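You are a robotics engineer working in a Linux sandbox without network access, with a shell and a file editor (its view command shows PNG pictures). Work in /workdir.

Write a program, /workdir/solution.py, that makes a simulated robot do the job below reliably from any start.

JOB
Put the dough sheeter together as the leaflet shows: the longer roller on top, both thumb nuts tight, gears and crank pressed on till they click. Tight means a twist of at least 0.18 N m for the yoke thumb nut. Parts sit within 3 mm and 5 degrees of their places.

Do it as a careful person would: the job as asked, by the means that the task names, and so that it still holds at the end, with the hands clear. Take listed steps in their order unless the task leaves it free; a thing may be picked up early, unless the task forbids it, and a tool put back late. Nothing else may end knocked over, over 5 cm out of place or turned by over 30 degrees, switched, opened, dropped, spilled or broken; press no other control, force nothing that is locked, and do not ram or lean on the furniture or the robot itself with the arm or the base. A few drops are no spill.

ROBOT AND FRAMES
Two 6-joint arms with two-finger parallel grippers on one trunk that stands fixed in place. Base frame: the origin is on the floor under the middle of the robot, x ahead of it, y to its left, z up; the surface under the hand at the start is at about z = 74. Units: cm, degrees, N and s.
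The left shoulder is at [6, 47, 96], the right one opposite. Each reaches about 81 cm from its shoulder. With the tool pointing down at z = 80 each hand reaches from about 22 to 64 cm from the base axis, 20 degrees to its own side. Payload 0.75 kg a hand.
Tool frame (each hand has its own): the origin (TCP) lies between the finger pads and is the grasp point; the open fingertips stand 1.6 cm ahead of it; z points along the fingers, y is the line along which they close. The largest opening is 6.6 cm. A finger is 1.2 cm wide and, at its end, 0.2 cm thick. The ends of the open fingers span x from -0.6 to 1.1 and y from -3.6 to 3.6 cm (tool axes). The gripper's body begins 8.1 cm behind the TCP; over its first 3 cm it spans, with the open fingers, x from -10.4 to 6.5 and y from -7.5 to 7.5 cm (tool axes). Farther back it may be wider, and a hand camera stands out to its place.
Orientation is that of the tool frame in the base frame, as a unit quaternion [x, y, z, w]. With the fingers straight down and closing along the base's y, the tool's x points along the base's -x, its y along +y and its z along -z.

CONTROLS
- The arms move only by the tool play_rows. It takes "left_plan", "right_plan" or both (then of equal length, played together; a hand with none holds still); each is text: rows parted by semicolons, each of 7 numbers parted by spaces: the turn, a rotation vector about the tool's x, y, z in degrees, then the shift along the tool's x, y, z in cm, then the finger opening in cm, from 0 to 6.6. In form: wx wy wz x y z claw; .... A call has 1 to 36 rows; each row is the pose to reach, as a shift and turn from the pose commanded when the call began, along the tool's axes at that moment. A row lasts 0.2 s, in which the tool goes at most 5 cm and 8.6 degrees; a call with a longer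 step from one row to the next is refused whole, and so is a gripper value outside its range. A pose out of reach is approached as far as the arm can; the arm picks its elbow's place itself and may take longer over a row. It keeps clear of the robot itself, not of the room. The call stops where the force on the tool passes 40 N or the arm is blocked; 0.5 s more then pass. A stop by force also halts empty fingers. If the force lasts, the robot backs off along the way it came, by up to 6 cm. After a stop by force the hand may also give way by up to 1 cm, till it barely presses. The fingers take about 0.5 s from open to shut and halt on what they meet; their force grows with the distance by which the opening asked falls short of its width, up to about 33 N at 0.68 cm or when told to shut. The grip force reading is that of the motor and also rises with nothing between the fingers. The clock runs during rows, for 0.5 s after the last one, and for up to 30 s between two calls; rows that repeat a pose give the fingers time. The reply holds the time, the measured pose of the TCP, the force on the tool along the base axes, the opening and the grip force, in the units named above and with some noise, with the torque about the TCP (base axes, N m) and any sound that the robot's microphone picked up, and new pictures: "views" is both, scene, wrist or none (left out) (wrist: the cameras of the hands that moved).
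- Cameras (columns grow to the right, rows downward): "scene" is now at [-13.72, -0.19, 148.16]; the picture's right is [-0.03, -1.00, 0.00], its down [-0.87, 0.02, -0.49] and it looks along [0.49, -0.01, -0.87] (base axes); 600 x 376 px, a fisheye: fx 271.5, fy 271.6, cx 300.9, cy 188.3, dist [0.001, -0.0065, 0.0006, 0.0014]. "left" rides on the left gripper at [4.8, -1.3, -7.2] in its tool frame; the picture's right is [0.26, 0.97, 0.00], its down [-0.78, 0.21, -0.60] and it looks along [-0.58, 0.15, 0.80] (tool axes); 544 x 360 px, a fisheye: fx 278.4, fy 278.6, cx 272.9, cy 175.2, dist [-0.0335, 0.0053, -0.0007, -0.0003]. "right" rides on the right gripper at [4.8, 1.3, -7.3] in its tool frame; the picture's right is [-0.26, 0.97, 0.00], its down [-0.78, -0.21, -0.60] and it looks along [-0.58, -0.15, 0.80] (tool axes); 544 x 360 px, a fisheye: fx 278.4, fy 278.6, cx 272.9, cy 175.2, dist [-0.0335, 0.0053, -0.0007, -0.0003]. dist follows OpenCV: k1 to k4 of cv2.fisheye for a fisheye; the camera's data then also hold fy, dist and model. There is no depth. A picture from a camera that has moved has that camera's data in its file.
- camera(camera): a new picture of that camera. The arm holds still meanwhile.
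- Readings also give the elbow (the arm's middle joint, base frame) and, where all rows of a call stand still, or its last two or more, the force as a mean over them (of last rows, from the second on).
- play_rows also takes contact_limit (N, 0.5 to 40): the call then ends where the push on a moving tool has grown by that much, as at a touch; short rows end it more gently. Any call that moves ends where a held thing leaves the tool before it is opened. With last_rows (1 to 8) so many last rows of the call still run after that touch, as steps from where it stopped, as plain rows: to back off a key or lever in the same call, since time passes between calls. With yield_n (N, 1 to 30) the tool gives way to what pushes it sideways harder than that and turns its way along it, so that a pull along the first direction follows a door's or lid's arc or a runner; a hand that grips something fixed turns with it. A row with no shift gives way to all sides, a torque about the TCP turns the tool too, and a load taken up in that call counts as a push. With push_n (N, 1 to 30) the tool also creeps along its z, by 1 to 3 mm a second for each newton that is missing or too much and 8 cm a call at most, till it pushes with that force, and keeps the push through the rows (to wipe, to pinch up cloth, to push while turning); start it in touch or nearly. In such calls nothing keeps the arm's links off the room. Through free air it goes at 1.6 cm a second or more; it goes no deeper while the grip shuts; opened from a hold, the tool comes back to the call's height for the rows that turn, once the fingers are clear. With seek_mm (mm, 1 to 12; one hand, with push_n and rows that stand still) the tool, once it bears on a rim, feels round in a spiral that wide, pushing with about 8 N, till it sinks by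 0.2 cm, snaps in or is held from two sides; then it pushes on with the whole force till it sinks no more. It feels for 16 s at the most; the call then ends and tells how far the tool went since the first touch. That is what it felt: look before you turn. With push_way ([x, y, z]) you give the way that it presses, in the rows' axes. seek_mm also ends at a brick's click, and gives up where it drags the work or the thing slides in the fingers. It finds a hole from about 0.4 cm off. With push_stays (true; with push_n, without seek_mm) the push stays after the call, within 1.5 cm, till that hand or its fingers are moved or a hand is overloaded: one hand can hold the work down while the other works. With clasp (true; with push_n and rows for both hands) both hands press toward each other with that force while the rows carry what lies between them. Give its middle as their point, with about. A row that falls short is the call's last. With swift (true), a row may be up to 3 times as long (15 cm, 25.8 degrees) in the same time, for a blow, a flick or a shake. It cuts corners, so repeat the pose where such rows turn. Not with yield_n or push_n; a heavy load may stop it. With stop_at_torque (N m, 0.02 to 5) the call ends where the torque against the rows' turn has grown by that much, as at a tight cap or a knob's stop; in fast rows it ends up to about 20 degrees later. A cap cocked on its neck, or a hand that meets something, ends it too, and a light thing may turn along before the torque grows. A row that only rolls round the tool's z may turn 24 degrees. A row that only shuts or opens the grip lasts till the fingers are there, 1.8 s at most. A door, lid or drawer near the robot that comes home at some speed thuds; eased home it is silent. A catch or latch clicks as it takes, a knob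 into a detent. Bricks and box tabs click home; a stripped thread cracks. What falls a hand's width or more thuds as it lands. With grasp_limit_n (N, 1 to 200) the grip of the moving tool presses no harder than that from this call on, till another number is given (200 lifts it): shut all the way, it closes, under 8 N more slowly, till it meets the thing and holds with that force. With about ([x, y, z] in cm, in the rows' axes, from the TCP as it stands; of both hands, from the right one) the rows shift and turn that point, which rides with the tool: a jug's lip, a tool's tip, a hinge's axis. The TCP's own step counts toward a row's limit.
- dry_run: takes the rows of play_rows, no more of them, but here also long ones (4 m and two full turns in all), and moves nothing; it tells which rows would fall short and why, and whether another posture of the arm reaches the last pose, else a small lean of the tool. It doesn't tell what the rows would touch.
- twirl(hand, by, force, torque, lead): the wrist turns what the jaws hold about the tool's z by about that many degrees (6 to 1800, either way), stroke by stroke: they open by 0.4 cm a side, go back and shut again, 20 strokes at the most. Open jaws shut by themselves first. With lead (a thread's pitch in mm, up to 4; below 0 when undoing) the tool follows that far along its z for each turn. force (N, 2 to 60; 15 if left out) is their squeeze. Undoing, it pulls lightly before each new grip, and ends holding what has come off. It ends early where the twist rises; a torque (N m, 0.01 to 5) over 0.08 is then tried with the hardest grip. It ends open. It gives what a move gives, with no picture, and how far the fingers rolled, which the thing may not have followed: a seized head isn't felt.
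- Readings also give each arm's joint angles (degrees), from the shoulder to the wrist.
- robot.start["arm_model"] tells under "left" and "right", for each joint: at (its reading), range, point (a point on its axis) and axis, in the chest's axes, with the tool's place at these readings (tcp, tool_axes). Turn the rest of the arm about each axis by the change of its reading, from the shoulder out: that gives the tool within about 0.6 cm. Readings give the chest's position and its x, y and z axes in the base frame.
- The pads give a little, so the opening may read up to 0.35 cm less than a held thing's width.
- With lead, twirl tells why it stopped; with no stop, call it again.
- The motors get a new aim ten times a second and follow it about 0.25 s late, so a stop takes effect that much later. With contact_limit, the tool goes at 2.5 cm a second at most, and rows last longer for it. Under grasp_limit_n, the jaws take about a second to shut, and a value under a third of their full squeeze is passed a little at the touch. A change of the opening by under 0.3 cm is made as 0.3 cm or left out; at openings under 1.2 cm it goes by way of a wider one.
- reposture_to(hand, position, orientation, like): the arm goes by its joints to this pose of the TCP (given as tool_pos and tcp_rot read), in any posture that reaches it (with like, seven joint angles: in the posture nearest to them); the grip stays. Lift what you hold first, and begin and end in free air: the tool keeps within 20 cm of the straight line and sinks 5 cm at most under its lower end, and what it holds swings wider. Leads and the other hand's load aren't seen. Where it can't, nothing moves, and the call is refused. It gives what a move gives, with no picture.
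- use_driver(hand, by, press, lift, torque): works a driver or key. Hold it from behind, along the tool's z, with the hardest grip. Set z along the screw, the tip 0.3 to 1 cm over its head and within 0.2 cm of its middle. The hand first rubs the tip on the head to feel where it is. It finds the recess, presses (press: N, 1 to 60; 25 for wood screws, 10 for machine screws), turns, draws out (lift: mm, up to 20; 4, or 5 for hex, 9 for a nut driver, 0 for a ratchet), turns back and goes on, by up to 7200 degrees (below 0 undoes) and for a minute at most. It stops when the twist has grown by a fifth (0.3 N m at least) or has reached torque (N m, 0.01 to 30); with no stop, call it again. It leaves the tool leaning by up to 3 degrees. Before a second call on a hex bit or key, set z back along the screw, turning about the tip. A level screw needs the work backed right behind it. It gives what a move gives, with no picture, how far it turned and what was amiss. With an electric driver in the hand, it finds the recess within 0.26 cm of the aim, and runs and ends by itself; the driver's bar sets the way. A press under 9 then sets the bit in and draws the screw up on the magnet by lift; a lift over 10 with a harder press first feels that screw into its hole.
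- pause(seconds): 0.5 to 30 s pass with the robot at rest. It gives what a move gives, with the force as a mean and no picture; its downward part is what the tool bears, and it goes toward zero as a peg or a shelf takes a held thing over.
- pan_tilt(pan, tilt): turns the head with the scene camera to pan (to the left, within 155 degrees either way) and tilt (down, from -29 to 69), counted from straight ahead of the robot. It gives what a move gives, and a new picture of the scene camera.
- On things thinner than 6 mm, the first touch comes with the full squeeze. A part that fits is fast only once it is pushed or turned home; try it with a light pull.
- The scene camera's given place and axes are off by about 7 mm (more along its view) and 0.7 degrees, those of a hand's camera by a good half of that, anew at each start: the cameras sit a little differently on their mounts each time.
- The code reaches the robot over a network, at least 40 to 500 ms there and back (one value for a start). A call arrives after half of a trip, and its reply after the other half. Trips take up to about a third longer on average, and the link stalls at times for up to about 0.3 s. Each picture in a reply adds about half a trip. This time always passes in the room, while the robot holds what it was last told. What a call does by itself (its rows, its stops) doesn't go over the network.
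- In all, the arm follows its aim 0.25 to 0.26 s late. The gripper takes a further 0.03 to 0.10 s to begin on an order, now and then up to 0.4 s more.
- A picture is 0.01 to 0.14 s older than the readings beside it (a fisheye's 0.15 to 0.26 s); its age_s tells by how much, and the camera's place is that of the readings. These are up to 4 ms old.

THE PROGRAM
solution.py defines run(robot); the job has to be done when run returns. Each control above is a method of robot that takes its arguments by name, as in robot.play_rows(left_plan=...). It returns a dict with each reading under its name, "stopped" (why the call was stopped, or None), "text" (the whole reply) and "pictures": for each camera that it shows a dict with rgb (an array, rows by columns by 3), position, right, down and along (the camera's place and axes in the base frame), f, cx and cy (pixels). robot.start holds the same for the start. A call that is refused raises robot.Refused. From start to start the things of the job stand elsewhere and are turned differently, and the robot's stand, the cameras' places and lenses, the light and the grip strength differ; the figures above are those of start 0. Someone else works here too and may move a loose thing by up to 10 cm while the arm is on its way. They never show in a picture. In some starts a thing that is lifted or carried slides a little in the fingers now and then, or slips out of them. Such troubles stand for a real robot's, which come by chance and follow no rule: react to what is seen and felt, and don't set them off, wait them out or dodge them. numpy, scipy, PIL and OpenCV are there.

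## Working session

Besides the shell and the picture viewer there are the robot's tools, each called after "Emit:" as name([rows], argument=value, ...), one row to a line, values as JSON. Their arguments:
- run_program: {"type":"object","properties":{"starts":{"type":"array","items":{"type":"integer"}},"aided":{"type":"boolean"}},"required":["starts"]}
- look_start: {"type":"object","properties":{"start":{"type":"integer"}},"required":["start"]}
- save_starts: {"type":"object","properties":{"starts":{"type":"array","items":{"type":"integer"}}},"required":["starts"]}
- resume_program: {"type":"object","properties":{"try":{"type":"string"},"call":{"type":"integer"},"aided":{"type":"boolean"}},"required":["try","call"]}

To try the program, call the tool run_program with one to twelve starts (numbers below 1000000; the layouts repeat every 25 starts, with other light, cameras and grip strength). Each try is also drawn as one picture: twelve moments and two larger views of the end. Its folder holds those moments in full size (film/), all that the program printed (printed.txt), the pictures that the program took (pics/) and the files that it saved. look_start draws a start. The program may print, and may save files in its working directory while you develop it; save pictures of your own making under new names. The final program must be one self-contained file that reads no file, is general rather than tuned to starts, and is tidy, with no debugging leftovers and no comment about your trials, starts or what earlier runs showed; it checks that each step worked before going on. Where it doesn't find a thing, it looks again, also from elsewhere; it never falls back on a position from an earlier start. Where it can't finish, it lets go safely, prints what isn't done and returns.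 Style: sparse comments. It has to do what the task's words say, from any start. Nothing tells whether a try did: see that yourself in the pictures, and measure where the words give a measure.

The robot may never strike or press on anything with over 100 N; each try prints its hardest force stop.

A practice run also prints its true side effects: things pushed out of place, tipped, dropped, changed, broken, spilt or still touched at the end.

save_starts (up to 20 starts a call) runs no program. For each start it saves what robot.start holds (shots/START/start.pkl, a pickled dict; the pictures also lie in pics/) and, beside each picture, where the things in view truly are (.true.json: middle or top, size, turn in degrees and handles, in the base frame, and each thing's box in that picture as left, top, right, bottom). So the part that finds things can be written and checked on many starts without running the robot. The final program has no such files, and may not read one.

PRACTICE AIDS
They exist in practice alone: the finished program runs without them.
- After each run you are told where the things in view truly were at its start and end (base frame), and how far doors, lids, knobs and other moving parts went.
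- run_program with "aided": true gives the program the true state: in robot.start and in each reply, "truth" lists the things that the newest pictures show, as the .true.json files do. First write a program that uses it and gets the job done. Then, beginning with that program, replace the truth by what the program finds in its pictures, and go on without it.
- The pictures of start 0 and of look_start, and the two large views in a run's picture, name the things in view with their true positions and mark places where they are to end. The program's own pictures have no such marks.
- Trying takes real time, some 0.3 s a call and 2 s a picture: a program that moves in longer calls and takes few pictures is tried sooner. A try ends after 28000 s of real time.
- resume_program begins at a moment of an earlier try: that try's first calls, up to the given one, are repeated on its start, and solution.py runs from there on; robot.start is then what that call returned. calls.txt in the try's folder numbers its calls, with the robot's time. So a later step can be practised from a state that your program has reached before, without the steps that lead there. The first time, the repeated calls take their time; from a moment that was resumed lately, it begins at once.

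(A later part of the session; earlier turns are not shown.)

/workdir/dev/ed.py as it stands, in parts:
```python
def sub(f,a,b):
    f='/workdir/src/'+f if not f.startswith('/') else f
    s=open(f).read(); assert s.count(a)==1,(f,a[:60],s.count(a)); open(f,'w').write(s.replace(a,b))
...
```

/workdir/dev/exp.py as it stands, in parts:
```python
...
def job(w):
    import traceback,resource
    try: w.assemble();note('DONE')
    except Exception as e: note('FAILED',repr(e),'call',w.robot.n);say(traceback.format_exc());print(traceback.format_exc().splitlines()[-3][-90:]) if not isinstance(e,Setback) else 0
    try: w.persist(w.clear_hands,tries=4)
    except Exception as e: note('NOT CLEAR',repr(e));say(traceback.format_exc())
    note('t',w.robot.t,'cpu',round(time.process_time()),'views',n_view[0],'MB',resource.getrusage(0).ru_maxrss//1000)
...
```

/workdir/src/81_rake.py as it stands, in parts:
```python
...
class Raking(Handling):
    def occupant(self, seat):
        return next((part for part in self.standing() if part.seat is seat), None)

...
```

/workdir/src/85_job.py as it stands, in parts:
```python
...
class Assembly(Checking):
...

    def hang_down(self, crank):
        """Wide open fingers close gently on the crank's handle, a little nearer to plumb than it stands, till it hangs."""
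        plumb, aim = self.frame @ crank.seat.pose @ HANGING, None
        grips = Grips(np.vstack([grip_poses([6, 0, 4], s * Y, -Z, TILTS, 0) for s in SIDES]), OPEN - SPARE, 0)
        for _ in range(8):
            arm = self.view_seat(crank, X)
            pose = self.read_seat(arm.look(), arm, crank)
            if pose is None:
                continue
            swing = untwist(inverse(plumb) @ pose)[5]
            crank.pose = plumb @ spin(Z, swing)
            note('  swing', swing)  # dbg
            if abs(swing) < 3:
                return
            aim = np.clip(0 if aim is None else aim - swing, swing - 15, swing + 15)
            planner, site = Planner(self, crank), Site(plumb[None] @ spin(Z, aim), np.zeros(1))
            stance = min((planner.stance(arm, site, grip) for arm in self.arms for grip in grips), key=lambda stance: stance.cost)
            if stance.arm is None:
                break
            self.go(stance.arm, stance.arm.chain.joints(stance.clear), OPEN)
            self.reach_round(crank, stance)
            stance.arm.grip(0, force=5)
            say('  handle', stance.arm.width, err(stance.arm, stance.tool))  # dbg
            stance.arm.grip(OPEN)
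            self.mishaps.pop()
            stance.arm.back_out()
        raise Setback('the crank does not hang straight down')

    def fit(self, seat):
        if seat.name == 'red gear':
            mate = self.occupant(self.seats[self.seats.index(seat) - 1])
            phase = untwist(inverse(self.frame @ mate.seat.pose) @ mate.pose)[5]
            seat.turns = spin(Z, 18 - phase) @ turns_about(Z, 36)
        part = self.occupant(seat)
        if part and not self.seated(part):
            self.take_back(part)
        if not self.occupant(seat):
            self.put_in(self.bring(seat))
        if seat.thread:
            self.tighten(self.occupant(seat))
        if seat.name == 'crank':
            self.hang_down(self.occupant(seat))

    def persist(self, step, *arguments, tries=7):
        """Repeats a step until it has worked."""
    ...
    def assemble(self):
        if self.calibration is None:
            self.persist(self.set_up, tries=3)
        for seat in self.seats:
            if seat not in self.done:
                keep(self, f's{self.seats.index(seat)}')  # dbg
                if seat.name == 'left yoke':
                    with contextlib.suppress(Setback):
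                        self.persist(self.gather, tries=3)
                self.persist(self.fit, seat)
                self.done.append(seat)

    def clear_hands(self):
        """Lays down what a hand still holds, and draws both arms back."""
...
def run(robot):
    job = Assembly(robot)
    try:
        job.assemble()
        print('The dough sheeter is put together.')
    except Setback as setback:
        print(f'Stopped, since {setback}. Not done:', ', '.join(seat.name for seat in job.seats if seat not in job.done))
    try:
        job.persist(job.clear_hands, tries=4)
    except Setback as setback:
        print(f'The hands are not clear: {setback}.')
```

```bash
cd /workdir/dev; cat > /tmp/e.py <<'EOF'
from ed import *
sub('85_job.py','''        if seat.name == 'crank':
            self.hang_down(self.occupant(seat))
''','')
sub('85_job.py','''    def hang_down(self, crank):
        """Wide open fingers close gently on the crank's handle, a little nearer to plumb than it stands, till it hangs."""
''','''    def hang_crank(self):
        """Wide open fingers close gently on the crank's handle, a little nearer to plumb than it stands, till it hangs."""
        crank = self.occupant(self.seats[-1])
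''')
sub('85_job.py','''                self.done.append(seat)
''','''                self.done.append(seat)
        self.persist(self.hang_crank, tries=2)
''')
sub('85_job.py','''        print(f'Stopped, since {setback}. Not done:', ', '.join(seat.name for seat in job.seats if seat not in job.done))
''','''        undone = ', '.join(seat.name for seat in job.seats if seat not in job.done) or 'turning the crank down'
        print(f'Stopped, since {setback}. Not done: {undone}.')
''')
EOF
PYTHONPATH=. python /tmp/e.py; python build.py; cd ..; cp dev/full.py solution.py; cat src/71_survey.py src/81_rake.py
```

```text
3044 lines


# ---------------------------------------------------------------- looking over the table

CELL = 1.5
CELLS = lattice(np.arange(19.5, 105, CELL), np.arange(-90, 90.1, CELL), [TABLE]).reshape(-1, 121, 3)
HIDDEN_ROWS = 5


def best_place(view, image, places, on, off):
    """The one of many poses whose points on lie on high values of the image and whose points off on low ones."""
    scores = np.concatenate([view.lookup(image, view.pixels(carry(T, on))).mean(1)
                             - view.lookup(image, view.pixels(carry(T, off))).mean(1)
                             for T in np.array_split(places, len(places) // 2000 + 1)])
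    return places[scores.argmax()] if scores.max() > 0.3 else None


def table_places(xs, ys):
    return products(shift(lattice(xs, ys, [TABLE])), spin(Z, np.arange(-30, 31, 4)))


def find_frame(view, shares, shape):
    on = np.vstack([lattice([-5.5, -4.7], np.linspace(-8, 8, 7), [1.2]), lattice([-5, -2, 1], [-9.3, 9.3], [1.2]),
                    lattice([-STUD, STUD], [-CHEEK, CHEEK], [3, 6, 9, 12, 14])])
    off = np.vstack([lattice([-7.5], np.linspace(-9, 9, 7), [0]), lattice([-5, -2, 1], [-11.5, 11.5], [0]),
                     lattice([5, 8], [-4, 0, 4], [9.7])])
    T = best_place(view, shares['green'], table_places(np.arange(26, 70), np.arange(-30, 31)), on, off)
    return None if T is None else fit_edges([view], shape, T, [1, 1, 0, 0, 0, 5], reaches=(3, 2)).pose


def find_leaflet(view, shares):
    def border(grow):
        ys, zs = np.linspace(-21 - grow, 21 + grow, 12), np.linspace(-grow, 29.7 + grow, 9)
        return carry(BOARD, np.vstack([lattice([0], ys, zs[[0, -1]]), lattice([0], ys[[0, -1]], zs)]))

    T = best_place(view, cv2.GaussianBlur(shares['white'], (0, 0), 1.2), table_places(np.arange(45, 105), np.arange(-45, 46)),
                   np.vstack([border(-0.9), border(-3)]), border(1.8))
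    return None if T is None else fit_edges([view], leaflet_shape(), T, [1, 1, 0, 0, 0, 5], T, reaches=(3, 2)).pose


class Survey(Workplace):
    """Keeps the list of parts true. For each cell of the table, doubt tells how much a look at it is worth."""

    def __init__(self, robot):
        super().__init__(robot)
        self.top = self.doubt = None
        self.times_shown, self.times_plain = np.zeros((2, len(CELLS)))
        self.patience, self.done, self.raked = 6, [], []

    def head_view(self, pan=0, tilt=50):
        return View(self.robot.pan_tilt(pan=pan, tilt=tilt)['pictures']['scene'])

    def get_bearings(self, view):
        """Finds frame, leaflet and table top with the head's camera. Tells whether it has."""
        middle = (CELLS[..., 0] > 26) & (CELLS[..., 0] < 62) & (np.abs(CELLS[..., 1]) < 45)
        shares = colour_shares(view.rgb, paint(view.size, [view.pixels(CELLS[middle])]) > 0)
        frame, self.leaflet = find_frame(view, shares, self.frame_shape), find_leaflet(view, shares)
        if frame is None or self.leaflet is None:
            return False
        self.calibration = Calibration(self.arms, frame)
        plain = cv2.erode((view.lookup(shares['table'], view.pixels(CELLS)) > 0.5).astype(np.uint8), np.ones((3, 3)))
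        labels = cv2.connectedComponents(plain)[1]
        cells = np.argwhere((np.bincount(labels[middle], minlength=labels.max() + 1) > 25)[labels] & (labels > 0))[:, ::-1]
        under_plate = cells[cells[:, 1] < HIDDEN_ROWS] * [1, 0]
        self.top = fatten(paint(plain.shape[::-1], [np.vstack([cells, under_plate])]), 1)
        self.doubt = self.top.astype(float)
        ys = CELLS[0, self.top.sum(0) > 20, 1]
        self.flanks = np.array([ys.min(initial=-58) - 3, ys.max(initial=58) + 3])
        return True

    def set_up(self):
        """Finds the frame, calibrates both arms on it, and finds the parts."""
        for arm in self.arms:
            self.park(arm)
        if not any(self.get_bearings(self.head_view(*way)) for way in ((0, 50), (20, 45), (-20, 45), (0, 60))):
            raise Setback('the frame and the leaflet were not found')
        taken = []
        for arm in self.arms:
            taken += [(arm, *shot) for shot in self.calibrate(arm)]
            self.park(arm)
        views = [arm.reposed(read, view) for arm, read, view in taken]
        self.leaflet = fit_edges(views, leaflet_shape(), self.leaflet, [1.5, 1.5, 0, 0, 0, 3], self.leaflet,
                                 self.scenery(), (12, 8, 5, 3)).pose
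        keep(self, 'cal')  # dbg
        for (arm, *_), view in zip(taken, views):
            self.observe(view, arm)
        self.look_for(self.kinds.values(), 20)

    def cell_values(self, grid, points):
        i = np.round((points[:, :2] - CELLS[0, 0, :2]) / CELL).astype(int)
        within = np.clip(i, 0, np.array(grid.shape) - 1)
        return grid[tuple(within.T)] * (i == within).all(1)

    def loose(self, kind=None):
        return [part for part in self.standing() if not part.seat and kind in (None, part.kind)]

    def missing(self, kind):
        return max(1, sum(seat.kind is kind for seat in self.seats)) - sum(part.kind is kind and part.certain for part in self.parts)

    def complete(self):
        return not any(self.missing(kind) > 0 for kind in self.kinds.values())

    def suspicion(self):
        """The doubt, but for the cells that known things stand on."""
        return self.doubt * (self.obstacles(table=False).nearest(CELLS + 0.3 * Z) > 0.6)

    def blinds(self, arm):
        """What hides the table from an arm's camera, or from the head's."""
        fixed = [b.at(part.pose) for part in self.parts if part.seat for b in part.kind.bulk]
        return Obstacles(self.furniture()[1:] + fixed + [b for other in self.arms if other is not arm for b in arm_bulk(other)])

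    def glance(self, view, arm=None):
        """Reads a picture of the table, and clears the cells that it shows bare."""
        pixels = lattice(np.arange(1.5, view.size[0], 4), np.arange(1.5, view.size[1], 4))
        points = view.on_level(pixels, TABLE)
        free = view.inside(pixels) & self.cell_values(self.top, points)
        view.screens += [(part.kind.shape, holder.tool @ part.grasp) for holder, part in self.held.items()]
        free[free] = ~self.blinds(arm).hides(view.eye, points[free], 0.2 if arm else 1.2) & ~view.hidden(points[free], grow=0.1)
        if free.sum() < 100:
            return None
        free = np.kron(free.reshape(-1, view.size[1] // 4).T, np.ones((4, 4), bool))
        glance = Glance(view, ~fatten(~free, 1), self.scenery(self.loose()))
        plain = cv2.blur(glance.shares['table'], (3, 3)) > 0.6
        shown = glance.shown(CELLS) & (norm(CELLS - view.eye, axis=2) < (60 if arm else 200))
        marks = fatten(~plain & glance.top, 3)
        odd = shown & np.any([view.lookup(marks, view.pixels(CELLS + height * Z)) for height in (0, 3.5)], 0)
        self.doubt[shown & ~odd] = 0
        self.doubt[odd & (norm(CELLS - view.eye, axis=2) < 35)] *= 0.5
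        self.trim_top(shown, view.lookup(plain, view.pixels(CELLS)))
        return glance

    def trim_top(self, shown, plain):
        """Strikes the nearest rows of cells, which the head's camera cannot see, if they prove to lie off the table."""
        self.times_shown += shown.sum(1)
        self.times_plain += (shown & plain).sum(1)
        off = np.flatnonzero((self.times_shown - 5 * self.times_plain)[:HIDDEN_ROWS] > 40)
        self.top[off], self.doubt[off] = 0, 0

    def inland(self, cells):
        """What lies so many cells within the rim of the table as it has been seen."""
        return ~fatten(~self.top | (self.times_plain < 10)[:, None], cells)

    def forget(self, part):
        """Strikes a part that is not where it was, and casts doubt on the table round there."""
        self.parts.remove(part)
        self.doubt = np.maximum(self.doubt, self.top * (0.15 + np.exp(-norm((CELLS - part.centre)[..., :2], axis=2) ** 2 / 250)))

    def enter(self, found):
        """Adds a part, in the place of a less clearly seen one that was taken for it or is one too many."""
        rivals = [part for part in self.loose() if part.kind.colour == found.kind.colour and norm(part.centre - found.centre) < 2.5]
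        if not rivals and self.missing(found.kind) < 1:
            rivals = sorted(self.loose(found.kind), key=lambda part: part.clarity)[:1]
            if not rivals:
                return
        if all(rival.clarity < found.clarity for rival in rivals):
            self.parts = [part for part in self.parts if part not in rivals] + [found]

    def lookalikes(self, kind):
        return [other for other in self.kinds.values() if other is kind or other.colour == kind.colour != 'wood']

    def review(self, glance, part, decisive):
        """Finds a known part anew. A decisive picture overrules what was known. Returns the part as now known."""
        found = glance.find(glance.view.pixels(carry(part.pose, np.vstack(part.kind.painted).mean(0))), self.lookalikes(part.kind), part)
        spy(glance, part.kind.colour, glance.view.pixels(part.centre), found)  # dbg
        if found and (decisive or found.clarity > part.clarity or not part.certain):
            self.parts.remove(part)
            self.enter(found)
            return found
        if decisive:
            return self.forget(part)
        return part

    def observe(self, view, arm, target=None):
        """Checks the loose parts against a hand's picture, and looks for parts in what they leave unexplained.

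        Returns the target as the picture has it, if it is there.
        """
        log_view(self, view, arm, target, 'table')  # dbg
        glance = self.glance(view, arm)
        if glance is None:
            return None
        sure = []
        for part in sorted(self.loose(), key=lambda part: norm(part.centre - view.eye) + 9 * (part.kind.name == 'roller rest')):
            clarity, agreement = glance.clarity(part), glance.agreement(part)[0]
            decisive = part is target or (clarity > 9 and agreement < 0.1 and angle_between(view.eye - part.centre, Z) < 55)
            if part not in self.parts:
                continue
            if clarity > 4 and agreement < -0.15:
                part = self.forget(part)
            elif decisive or 0.5 * clarity > part.clarity or (clarity > 4 and not part.certain):
                part = self.review(glance, part, decisive)
            if part:
                glance.account_for(part)
                sure += [part] * bool(clarity > 2)
        for name in ('lower roller', 'roller rest', 'crank', 'bottom bearing', 'middle bearing', 'top bearing', 'yoke', 'red gear'):
            kinds = self.lookalikes(self.kinds[name])
            for pixel in itertools.islice(glance.blobs(kinds[0].colour), 5):
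                if any(self.missing(kind) > 0 or set(self.loose(kind)) - set(sure) for kind in kinds):
                    found = glance.find(pixel, kinds)
                    spy(glance, kinds[0].colour, pixel, found)  # dbg
                    if found:
                        self.enter(found)
                        glance.account_for(found)
                        sure.append(found)
        for roller in glance.undecided + [part for part in self.loose() if part.kind.colour == 'steel']:
            line = Obstacles([rod(CELL, -13 * Z, 13 * Z).at(roller.pose)])
            self.doubt[line.nearest(CELLS + 2.5 * Z) < 0] = 0 if roller.certain and roller in self.parts else 3
        view.cache.clear()
        return next((part for part in sure if target and part in self.parts and target.matches(part)), None)

    def best_viewpoint(self):
        """The arm and posture whose camera would see most of the doubtful cells."""
        weights = self.suspicion().ravel() + 1e-4 * self.top.ravel()
        cells = CELLS.reshape(-1, 3)[self.rng.choice(len(weights), 3000, p=weights / weights.sum())] + Z
        targets = cells + self.rng.normal(0, 1, (3000, 3)) * np.linspace(0, 15, 3000)[:, None] * (X + Y)
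        blinds, fingers, choices = Obstacles(self.bulk(table=False)), fingers_shape(OPEN), []
        for arm in [arm for arm in self.arms if arm not in self.held]:
            for q in self.viewpoints(arm, targets, (17, 32), lowest=42)[:120]:
                tool = arm.chain.tool(q)
                view = arm.lens.copy(tool @ arm.mount, None)
                view.screens = [(fingers, tool)]
                away = norm(cells[:200] - view.eye, axis=1)
                near = view.inside(view.pixels(cells[:200]), 25) & (away < 42)
                seen = ~(blinds.hides(view.eye, cells[:200][near], 0.5) | view.hidden(cells[:200][near], grow=0.3))
                steep = (view.eye[2] - TABLE) / away[near]
                choices.append(((seen * steep * np.minimum(1, 26 / away[near])).sum() / (12 + travel(arm.q, q)), arm, q))
        return max(choices, key=lambda choice: choice[0], default=(0, None, None))[1:]

    def look_for(self, kinds, looks):
        """Looks round until all parts of these kinds are found. Tells whether they are."""
        for k in range(looks):
            if not any(self.missing(kind) > 0 for kind in kinds):
                return True
            if k % 5 == 0:
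                self.glance(self.head_view())
            arm, q = self.best_viewpoint()
            if arm:
                self.go(arm, q, OPEN, margin=2.5)
                self.observe(arm.look(), arm)
            self.doubt *= np.where(self.doubt > 0.5, 0.85 if arm else 0.1, 1)
        return not any(self.missing(kind) > 0 for kind in kinds)


# ---------------------------------------------------------------- raking out a part

AWKWARD = 42
RAKE = Grips(grip_poses([0, -3, 0.3], -X, -Z, np.array([-48])), 1.8, 0)[0]


class Raking(Handling):
    def occupant(self, seat):
        return next((part for part in self.standing() if part.seat is seat), None)

    def effort(self, part):
        """The cost of fetching a part, once the seats before its own are filled."""
        empty = [seat for seat in self.seats if not self.occupant(seat)]
        turn = [seat.kind for seat in empty].index(part.kind)
        return Planner(self, part, empty[:turn]).fetch(empty[turn])[0]

    def latest(self, part, within):
        """What is now known of a loose part."""
        near = [other for other in self.loose(part.kind) if norm(other.centre - part.centre) < within]
        return min(near, key=lambda other: norm(other.centre - part.centre), default=None)

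    def trace(self, part):
        """The same, after a look round if the part has been lost from sight."""
        if not (self.latest(part, 3) or self.look_for([part.kind], 3)):
            self.lay_aside()
            self.look_for([part.kind], 12)
        return self.latest(part, 12)

    def yokes_besides(self, part):
        return [yoke for yoke in self.loose(self.kinds['yoke']) if norm(yoke.centre - part.centre) > 1]

    def pass_over(self, yoke, arm):
        """Lays a yoke where an arm can take it by one end."""
        planner, start = Planner(self, yoke), table_site(yoke.kind, yoke.pose)
        sites = (site for site in planner.relay_sites(60) if planner.stance(arm, site, RAKE).cost < 6)
        relays, grips = planner.relay_sites(12), yoke.kind.grips + planner.makeshift_grips(12000)
        plans = [planner.search([start, *relays, site], grips) for site in itertools.islice(sites, 12)]
        _, first, second = min(plans, key=lambda plan: plan[0], default=(0, None, None))
        ready = first and self.hover(yoke, first)
        if ready:
            self.take(*ready)
            stance = Planner(self, ready[0]).stance(first.arm, second.site, ready[0].grip(first.arm.width))
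            self.lay_aside() if stance.pose is None else self.lay(stance)

    def take_rake(self, arm, part):
        """Ends with a yoke other than the part in that hand, held by one end."""
        self.lay_aside()
        for attempt in range(8):
            self.look_for([self.kinds['yoke']], 6)
            choices = sorted(((Planner(self, yoke).stance(arm, table_site(yoke.kind, yoke.pose), RAKE), yoke)
                              for yoke in self.yokes_besides(part)), key=lambda choice: choice[0].cost)
            if choices and choices[0][0].cost > 15:
                self.pass_over(choices[attempt % len(choices)][1], arm)
            elif choices:
                ready = self.hover(*choices[0][::-1])
                if ready:
                    self.take(*ready)
                    return self.gauge_rake(arm, arm.look())
        raise Setback('no yoke could be taken for a rake')

    def gauge_rake(self, arm, view):
        """Finds how far the yoke stands out of the fingers."""
        rake = self.held[arm]
        fits = [fit_edges([view], rake.kind.shape, T, [0.04, 0.15, 0.08, 0.5, 0.5, 0.5], T, self.scenery(), (4, 3, 2))
                for T in rake.pose @ shift(np.arange(-0.8, 0.81, 0.2)[:, None] * Y)]
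        fit = max(fits, key=lambda fit: fit.quality)
        say('  rake', untwist(inverse(rake.pose) @ fit.pose), fit.quality)  # dbg
        if fit.quality > 0.5:
            rake.pose, rake.grasp = fit.pose, inverse(arm.tool) @ fit.pose

    def next_push(self, part):
        """With the rake in hand if that still helps, else with a yoke in the better hand, else with a finger.

        Also tells whether a yoke has to be taken first.
        """
        pusher, yoke = Pusher(self, part), self.kinds['yoke']
        if not (self.held or self.yokes_besides(part)):
            return pusher.by_finger(), False
        pushes = [pusher.by_rake(arm, yoke, rake.grasp, arm.width) for arm, rake in self.held.items()]
        if not any(push.gain > 1.5 for push in pushes):
            pushes += [pusher.by_rake(arm, yoke, inverse(RAKE.tools), 1.8) for arm in self.arms if arm not in self.held]
        push = max(pushes, key=lambda push: push.gain * (1 + (push.arm in self.held)))
        return push, push.arm not in self.held

    def sweep(self, part, push):
        """Makes the push. Returns the part as it is found afterwards."""
        arm, (above, behind, end, off) = push.arm, push.stops
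        self.go(arm, arm.chain.joints(above), push.opening)
        view = arm.look()
        ready = arm not in self.held or self.check_hold(arm, view)
        self.observe(view, arm)
        if not (ready and self.latest(part, 0.5)):
            return self.trace(part)
        part, arm.way_out = self.latest(part, 0.5), above
        arm.slide(behind, pace=0.8, contact_limit=20)
        arm.settle(behind, [0.2, 0.2, 0.12, 1, 1, 1], tries=2)
        say('  behind', err(arm, behind), arm.reading('wrist_force'))  # dbg
        part.pose = push.pose
        self.forget(part)
        arm.slide(end, pace=0.5, contact_limit=20)
        say('  pushed', err(arm, end), arm.reading('wrist_force'))  # dbg
        arm.way_out = off
        arm.back_out()
        view = arm.look()
        if arm in self.held:
            self.check_hold(arm, view)
        self.observe(view, arm)
        return self.trace(part)

    def helps(self, part, push):
        """Whether a push gains something without making the part harder to grip."""
        if push.gain < 0.3:
            return False
        before, pose, part.pose = self.effort(part), part.pose, push.pose
        after, part.pose = self.effort(part), pose
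        note('  efforts', before, after)  # dbg
        return before > 2 * AWKWARD or after < before + 2

    def rake_out(self, part):
        """Pushes a part out of a spot where it is hard to grip. Tells whether it has set about that."""
        begun = False
        for _ in range(12):
            push, needs_rake = self.next_push(part)
            note('  push', part.kind.name, part.centre, push.gain, needs_rake, push.arm and (push.arm.hand, (push.stops[2] - push.stops[1])[:2, 3], carry(push.pose, part.kind.shape.centre)), 'call', self.robot.n)  # dbg
            if not self.helps(part, push):
                break
            begun = True
            if needs_rake:
                self.take_rake(push.arm, part)
            part = self.trace(part) if needs_rake else self.sweep(part, push)
            if part is None or (not needs_rake and self.effort(part) < AWKWARD - 6):
                break
        self.lay_aside()
        return begun

    def gather(self):
        """Rakes out the parts that are hard to grip, while there still is a yoke to do it with."""
        self.lay_aside()
        for limit in (AWKWARD, 2 * AWKWARD, 2 * AWKWARD):
            self.look_for(self.kinds.values(), 10)
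            awkward = [part for part in self.loose() if part.kind.name != 'roller rest' and self.effort(part) > limit]
            if not awkward:
                return
            for part in filter(None, map(self.trace, awkward)):
                self.rake_out(part)
```

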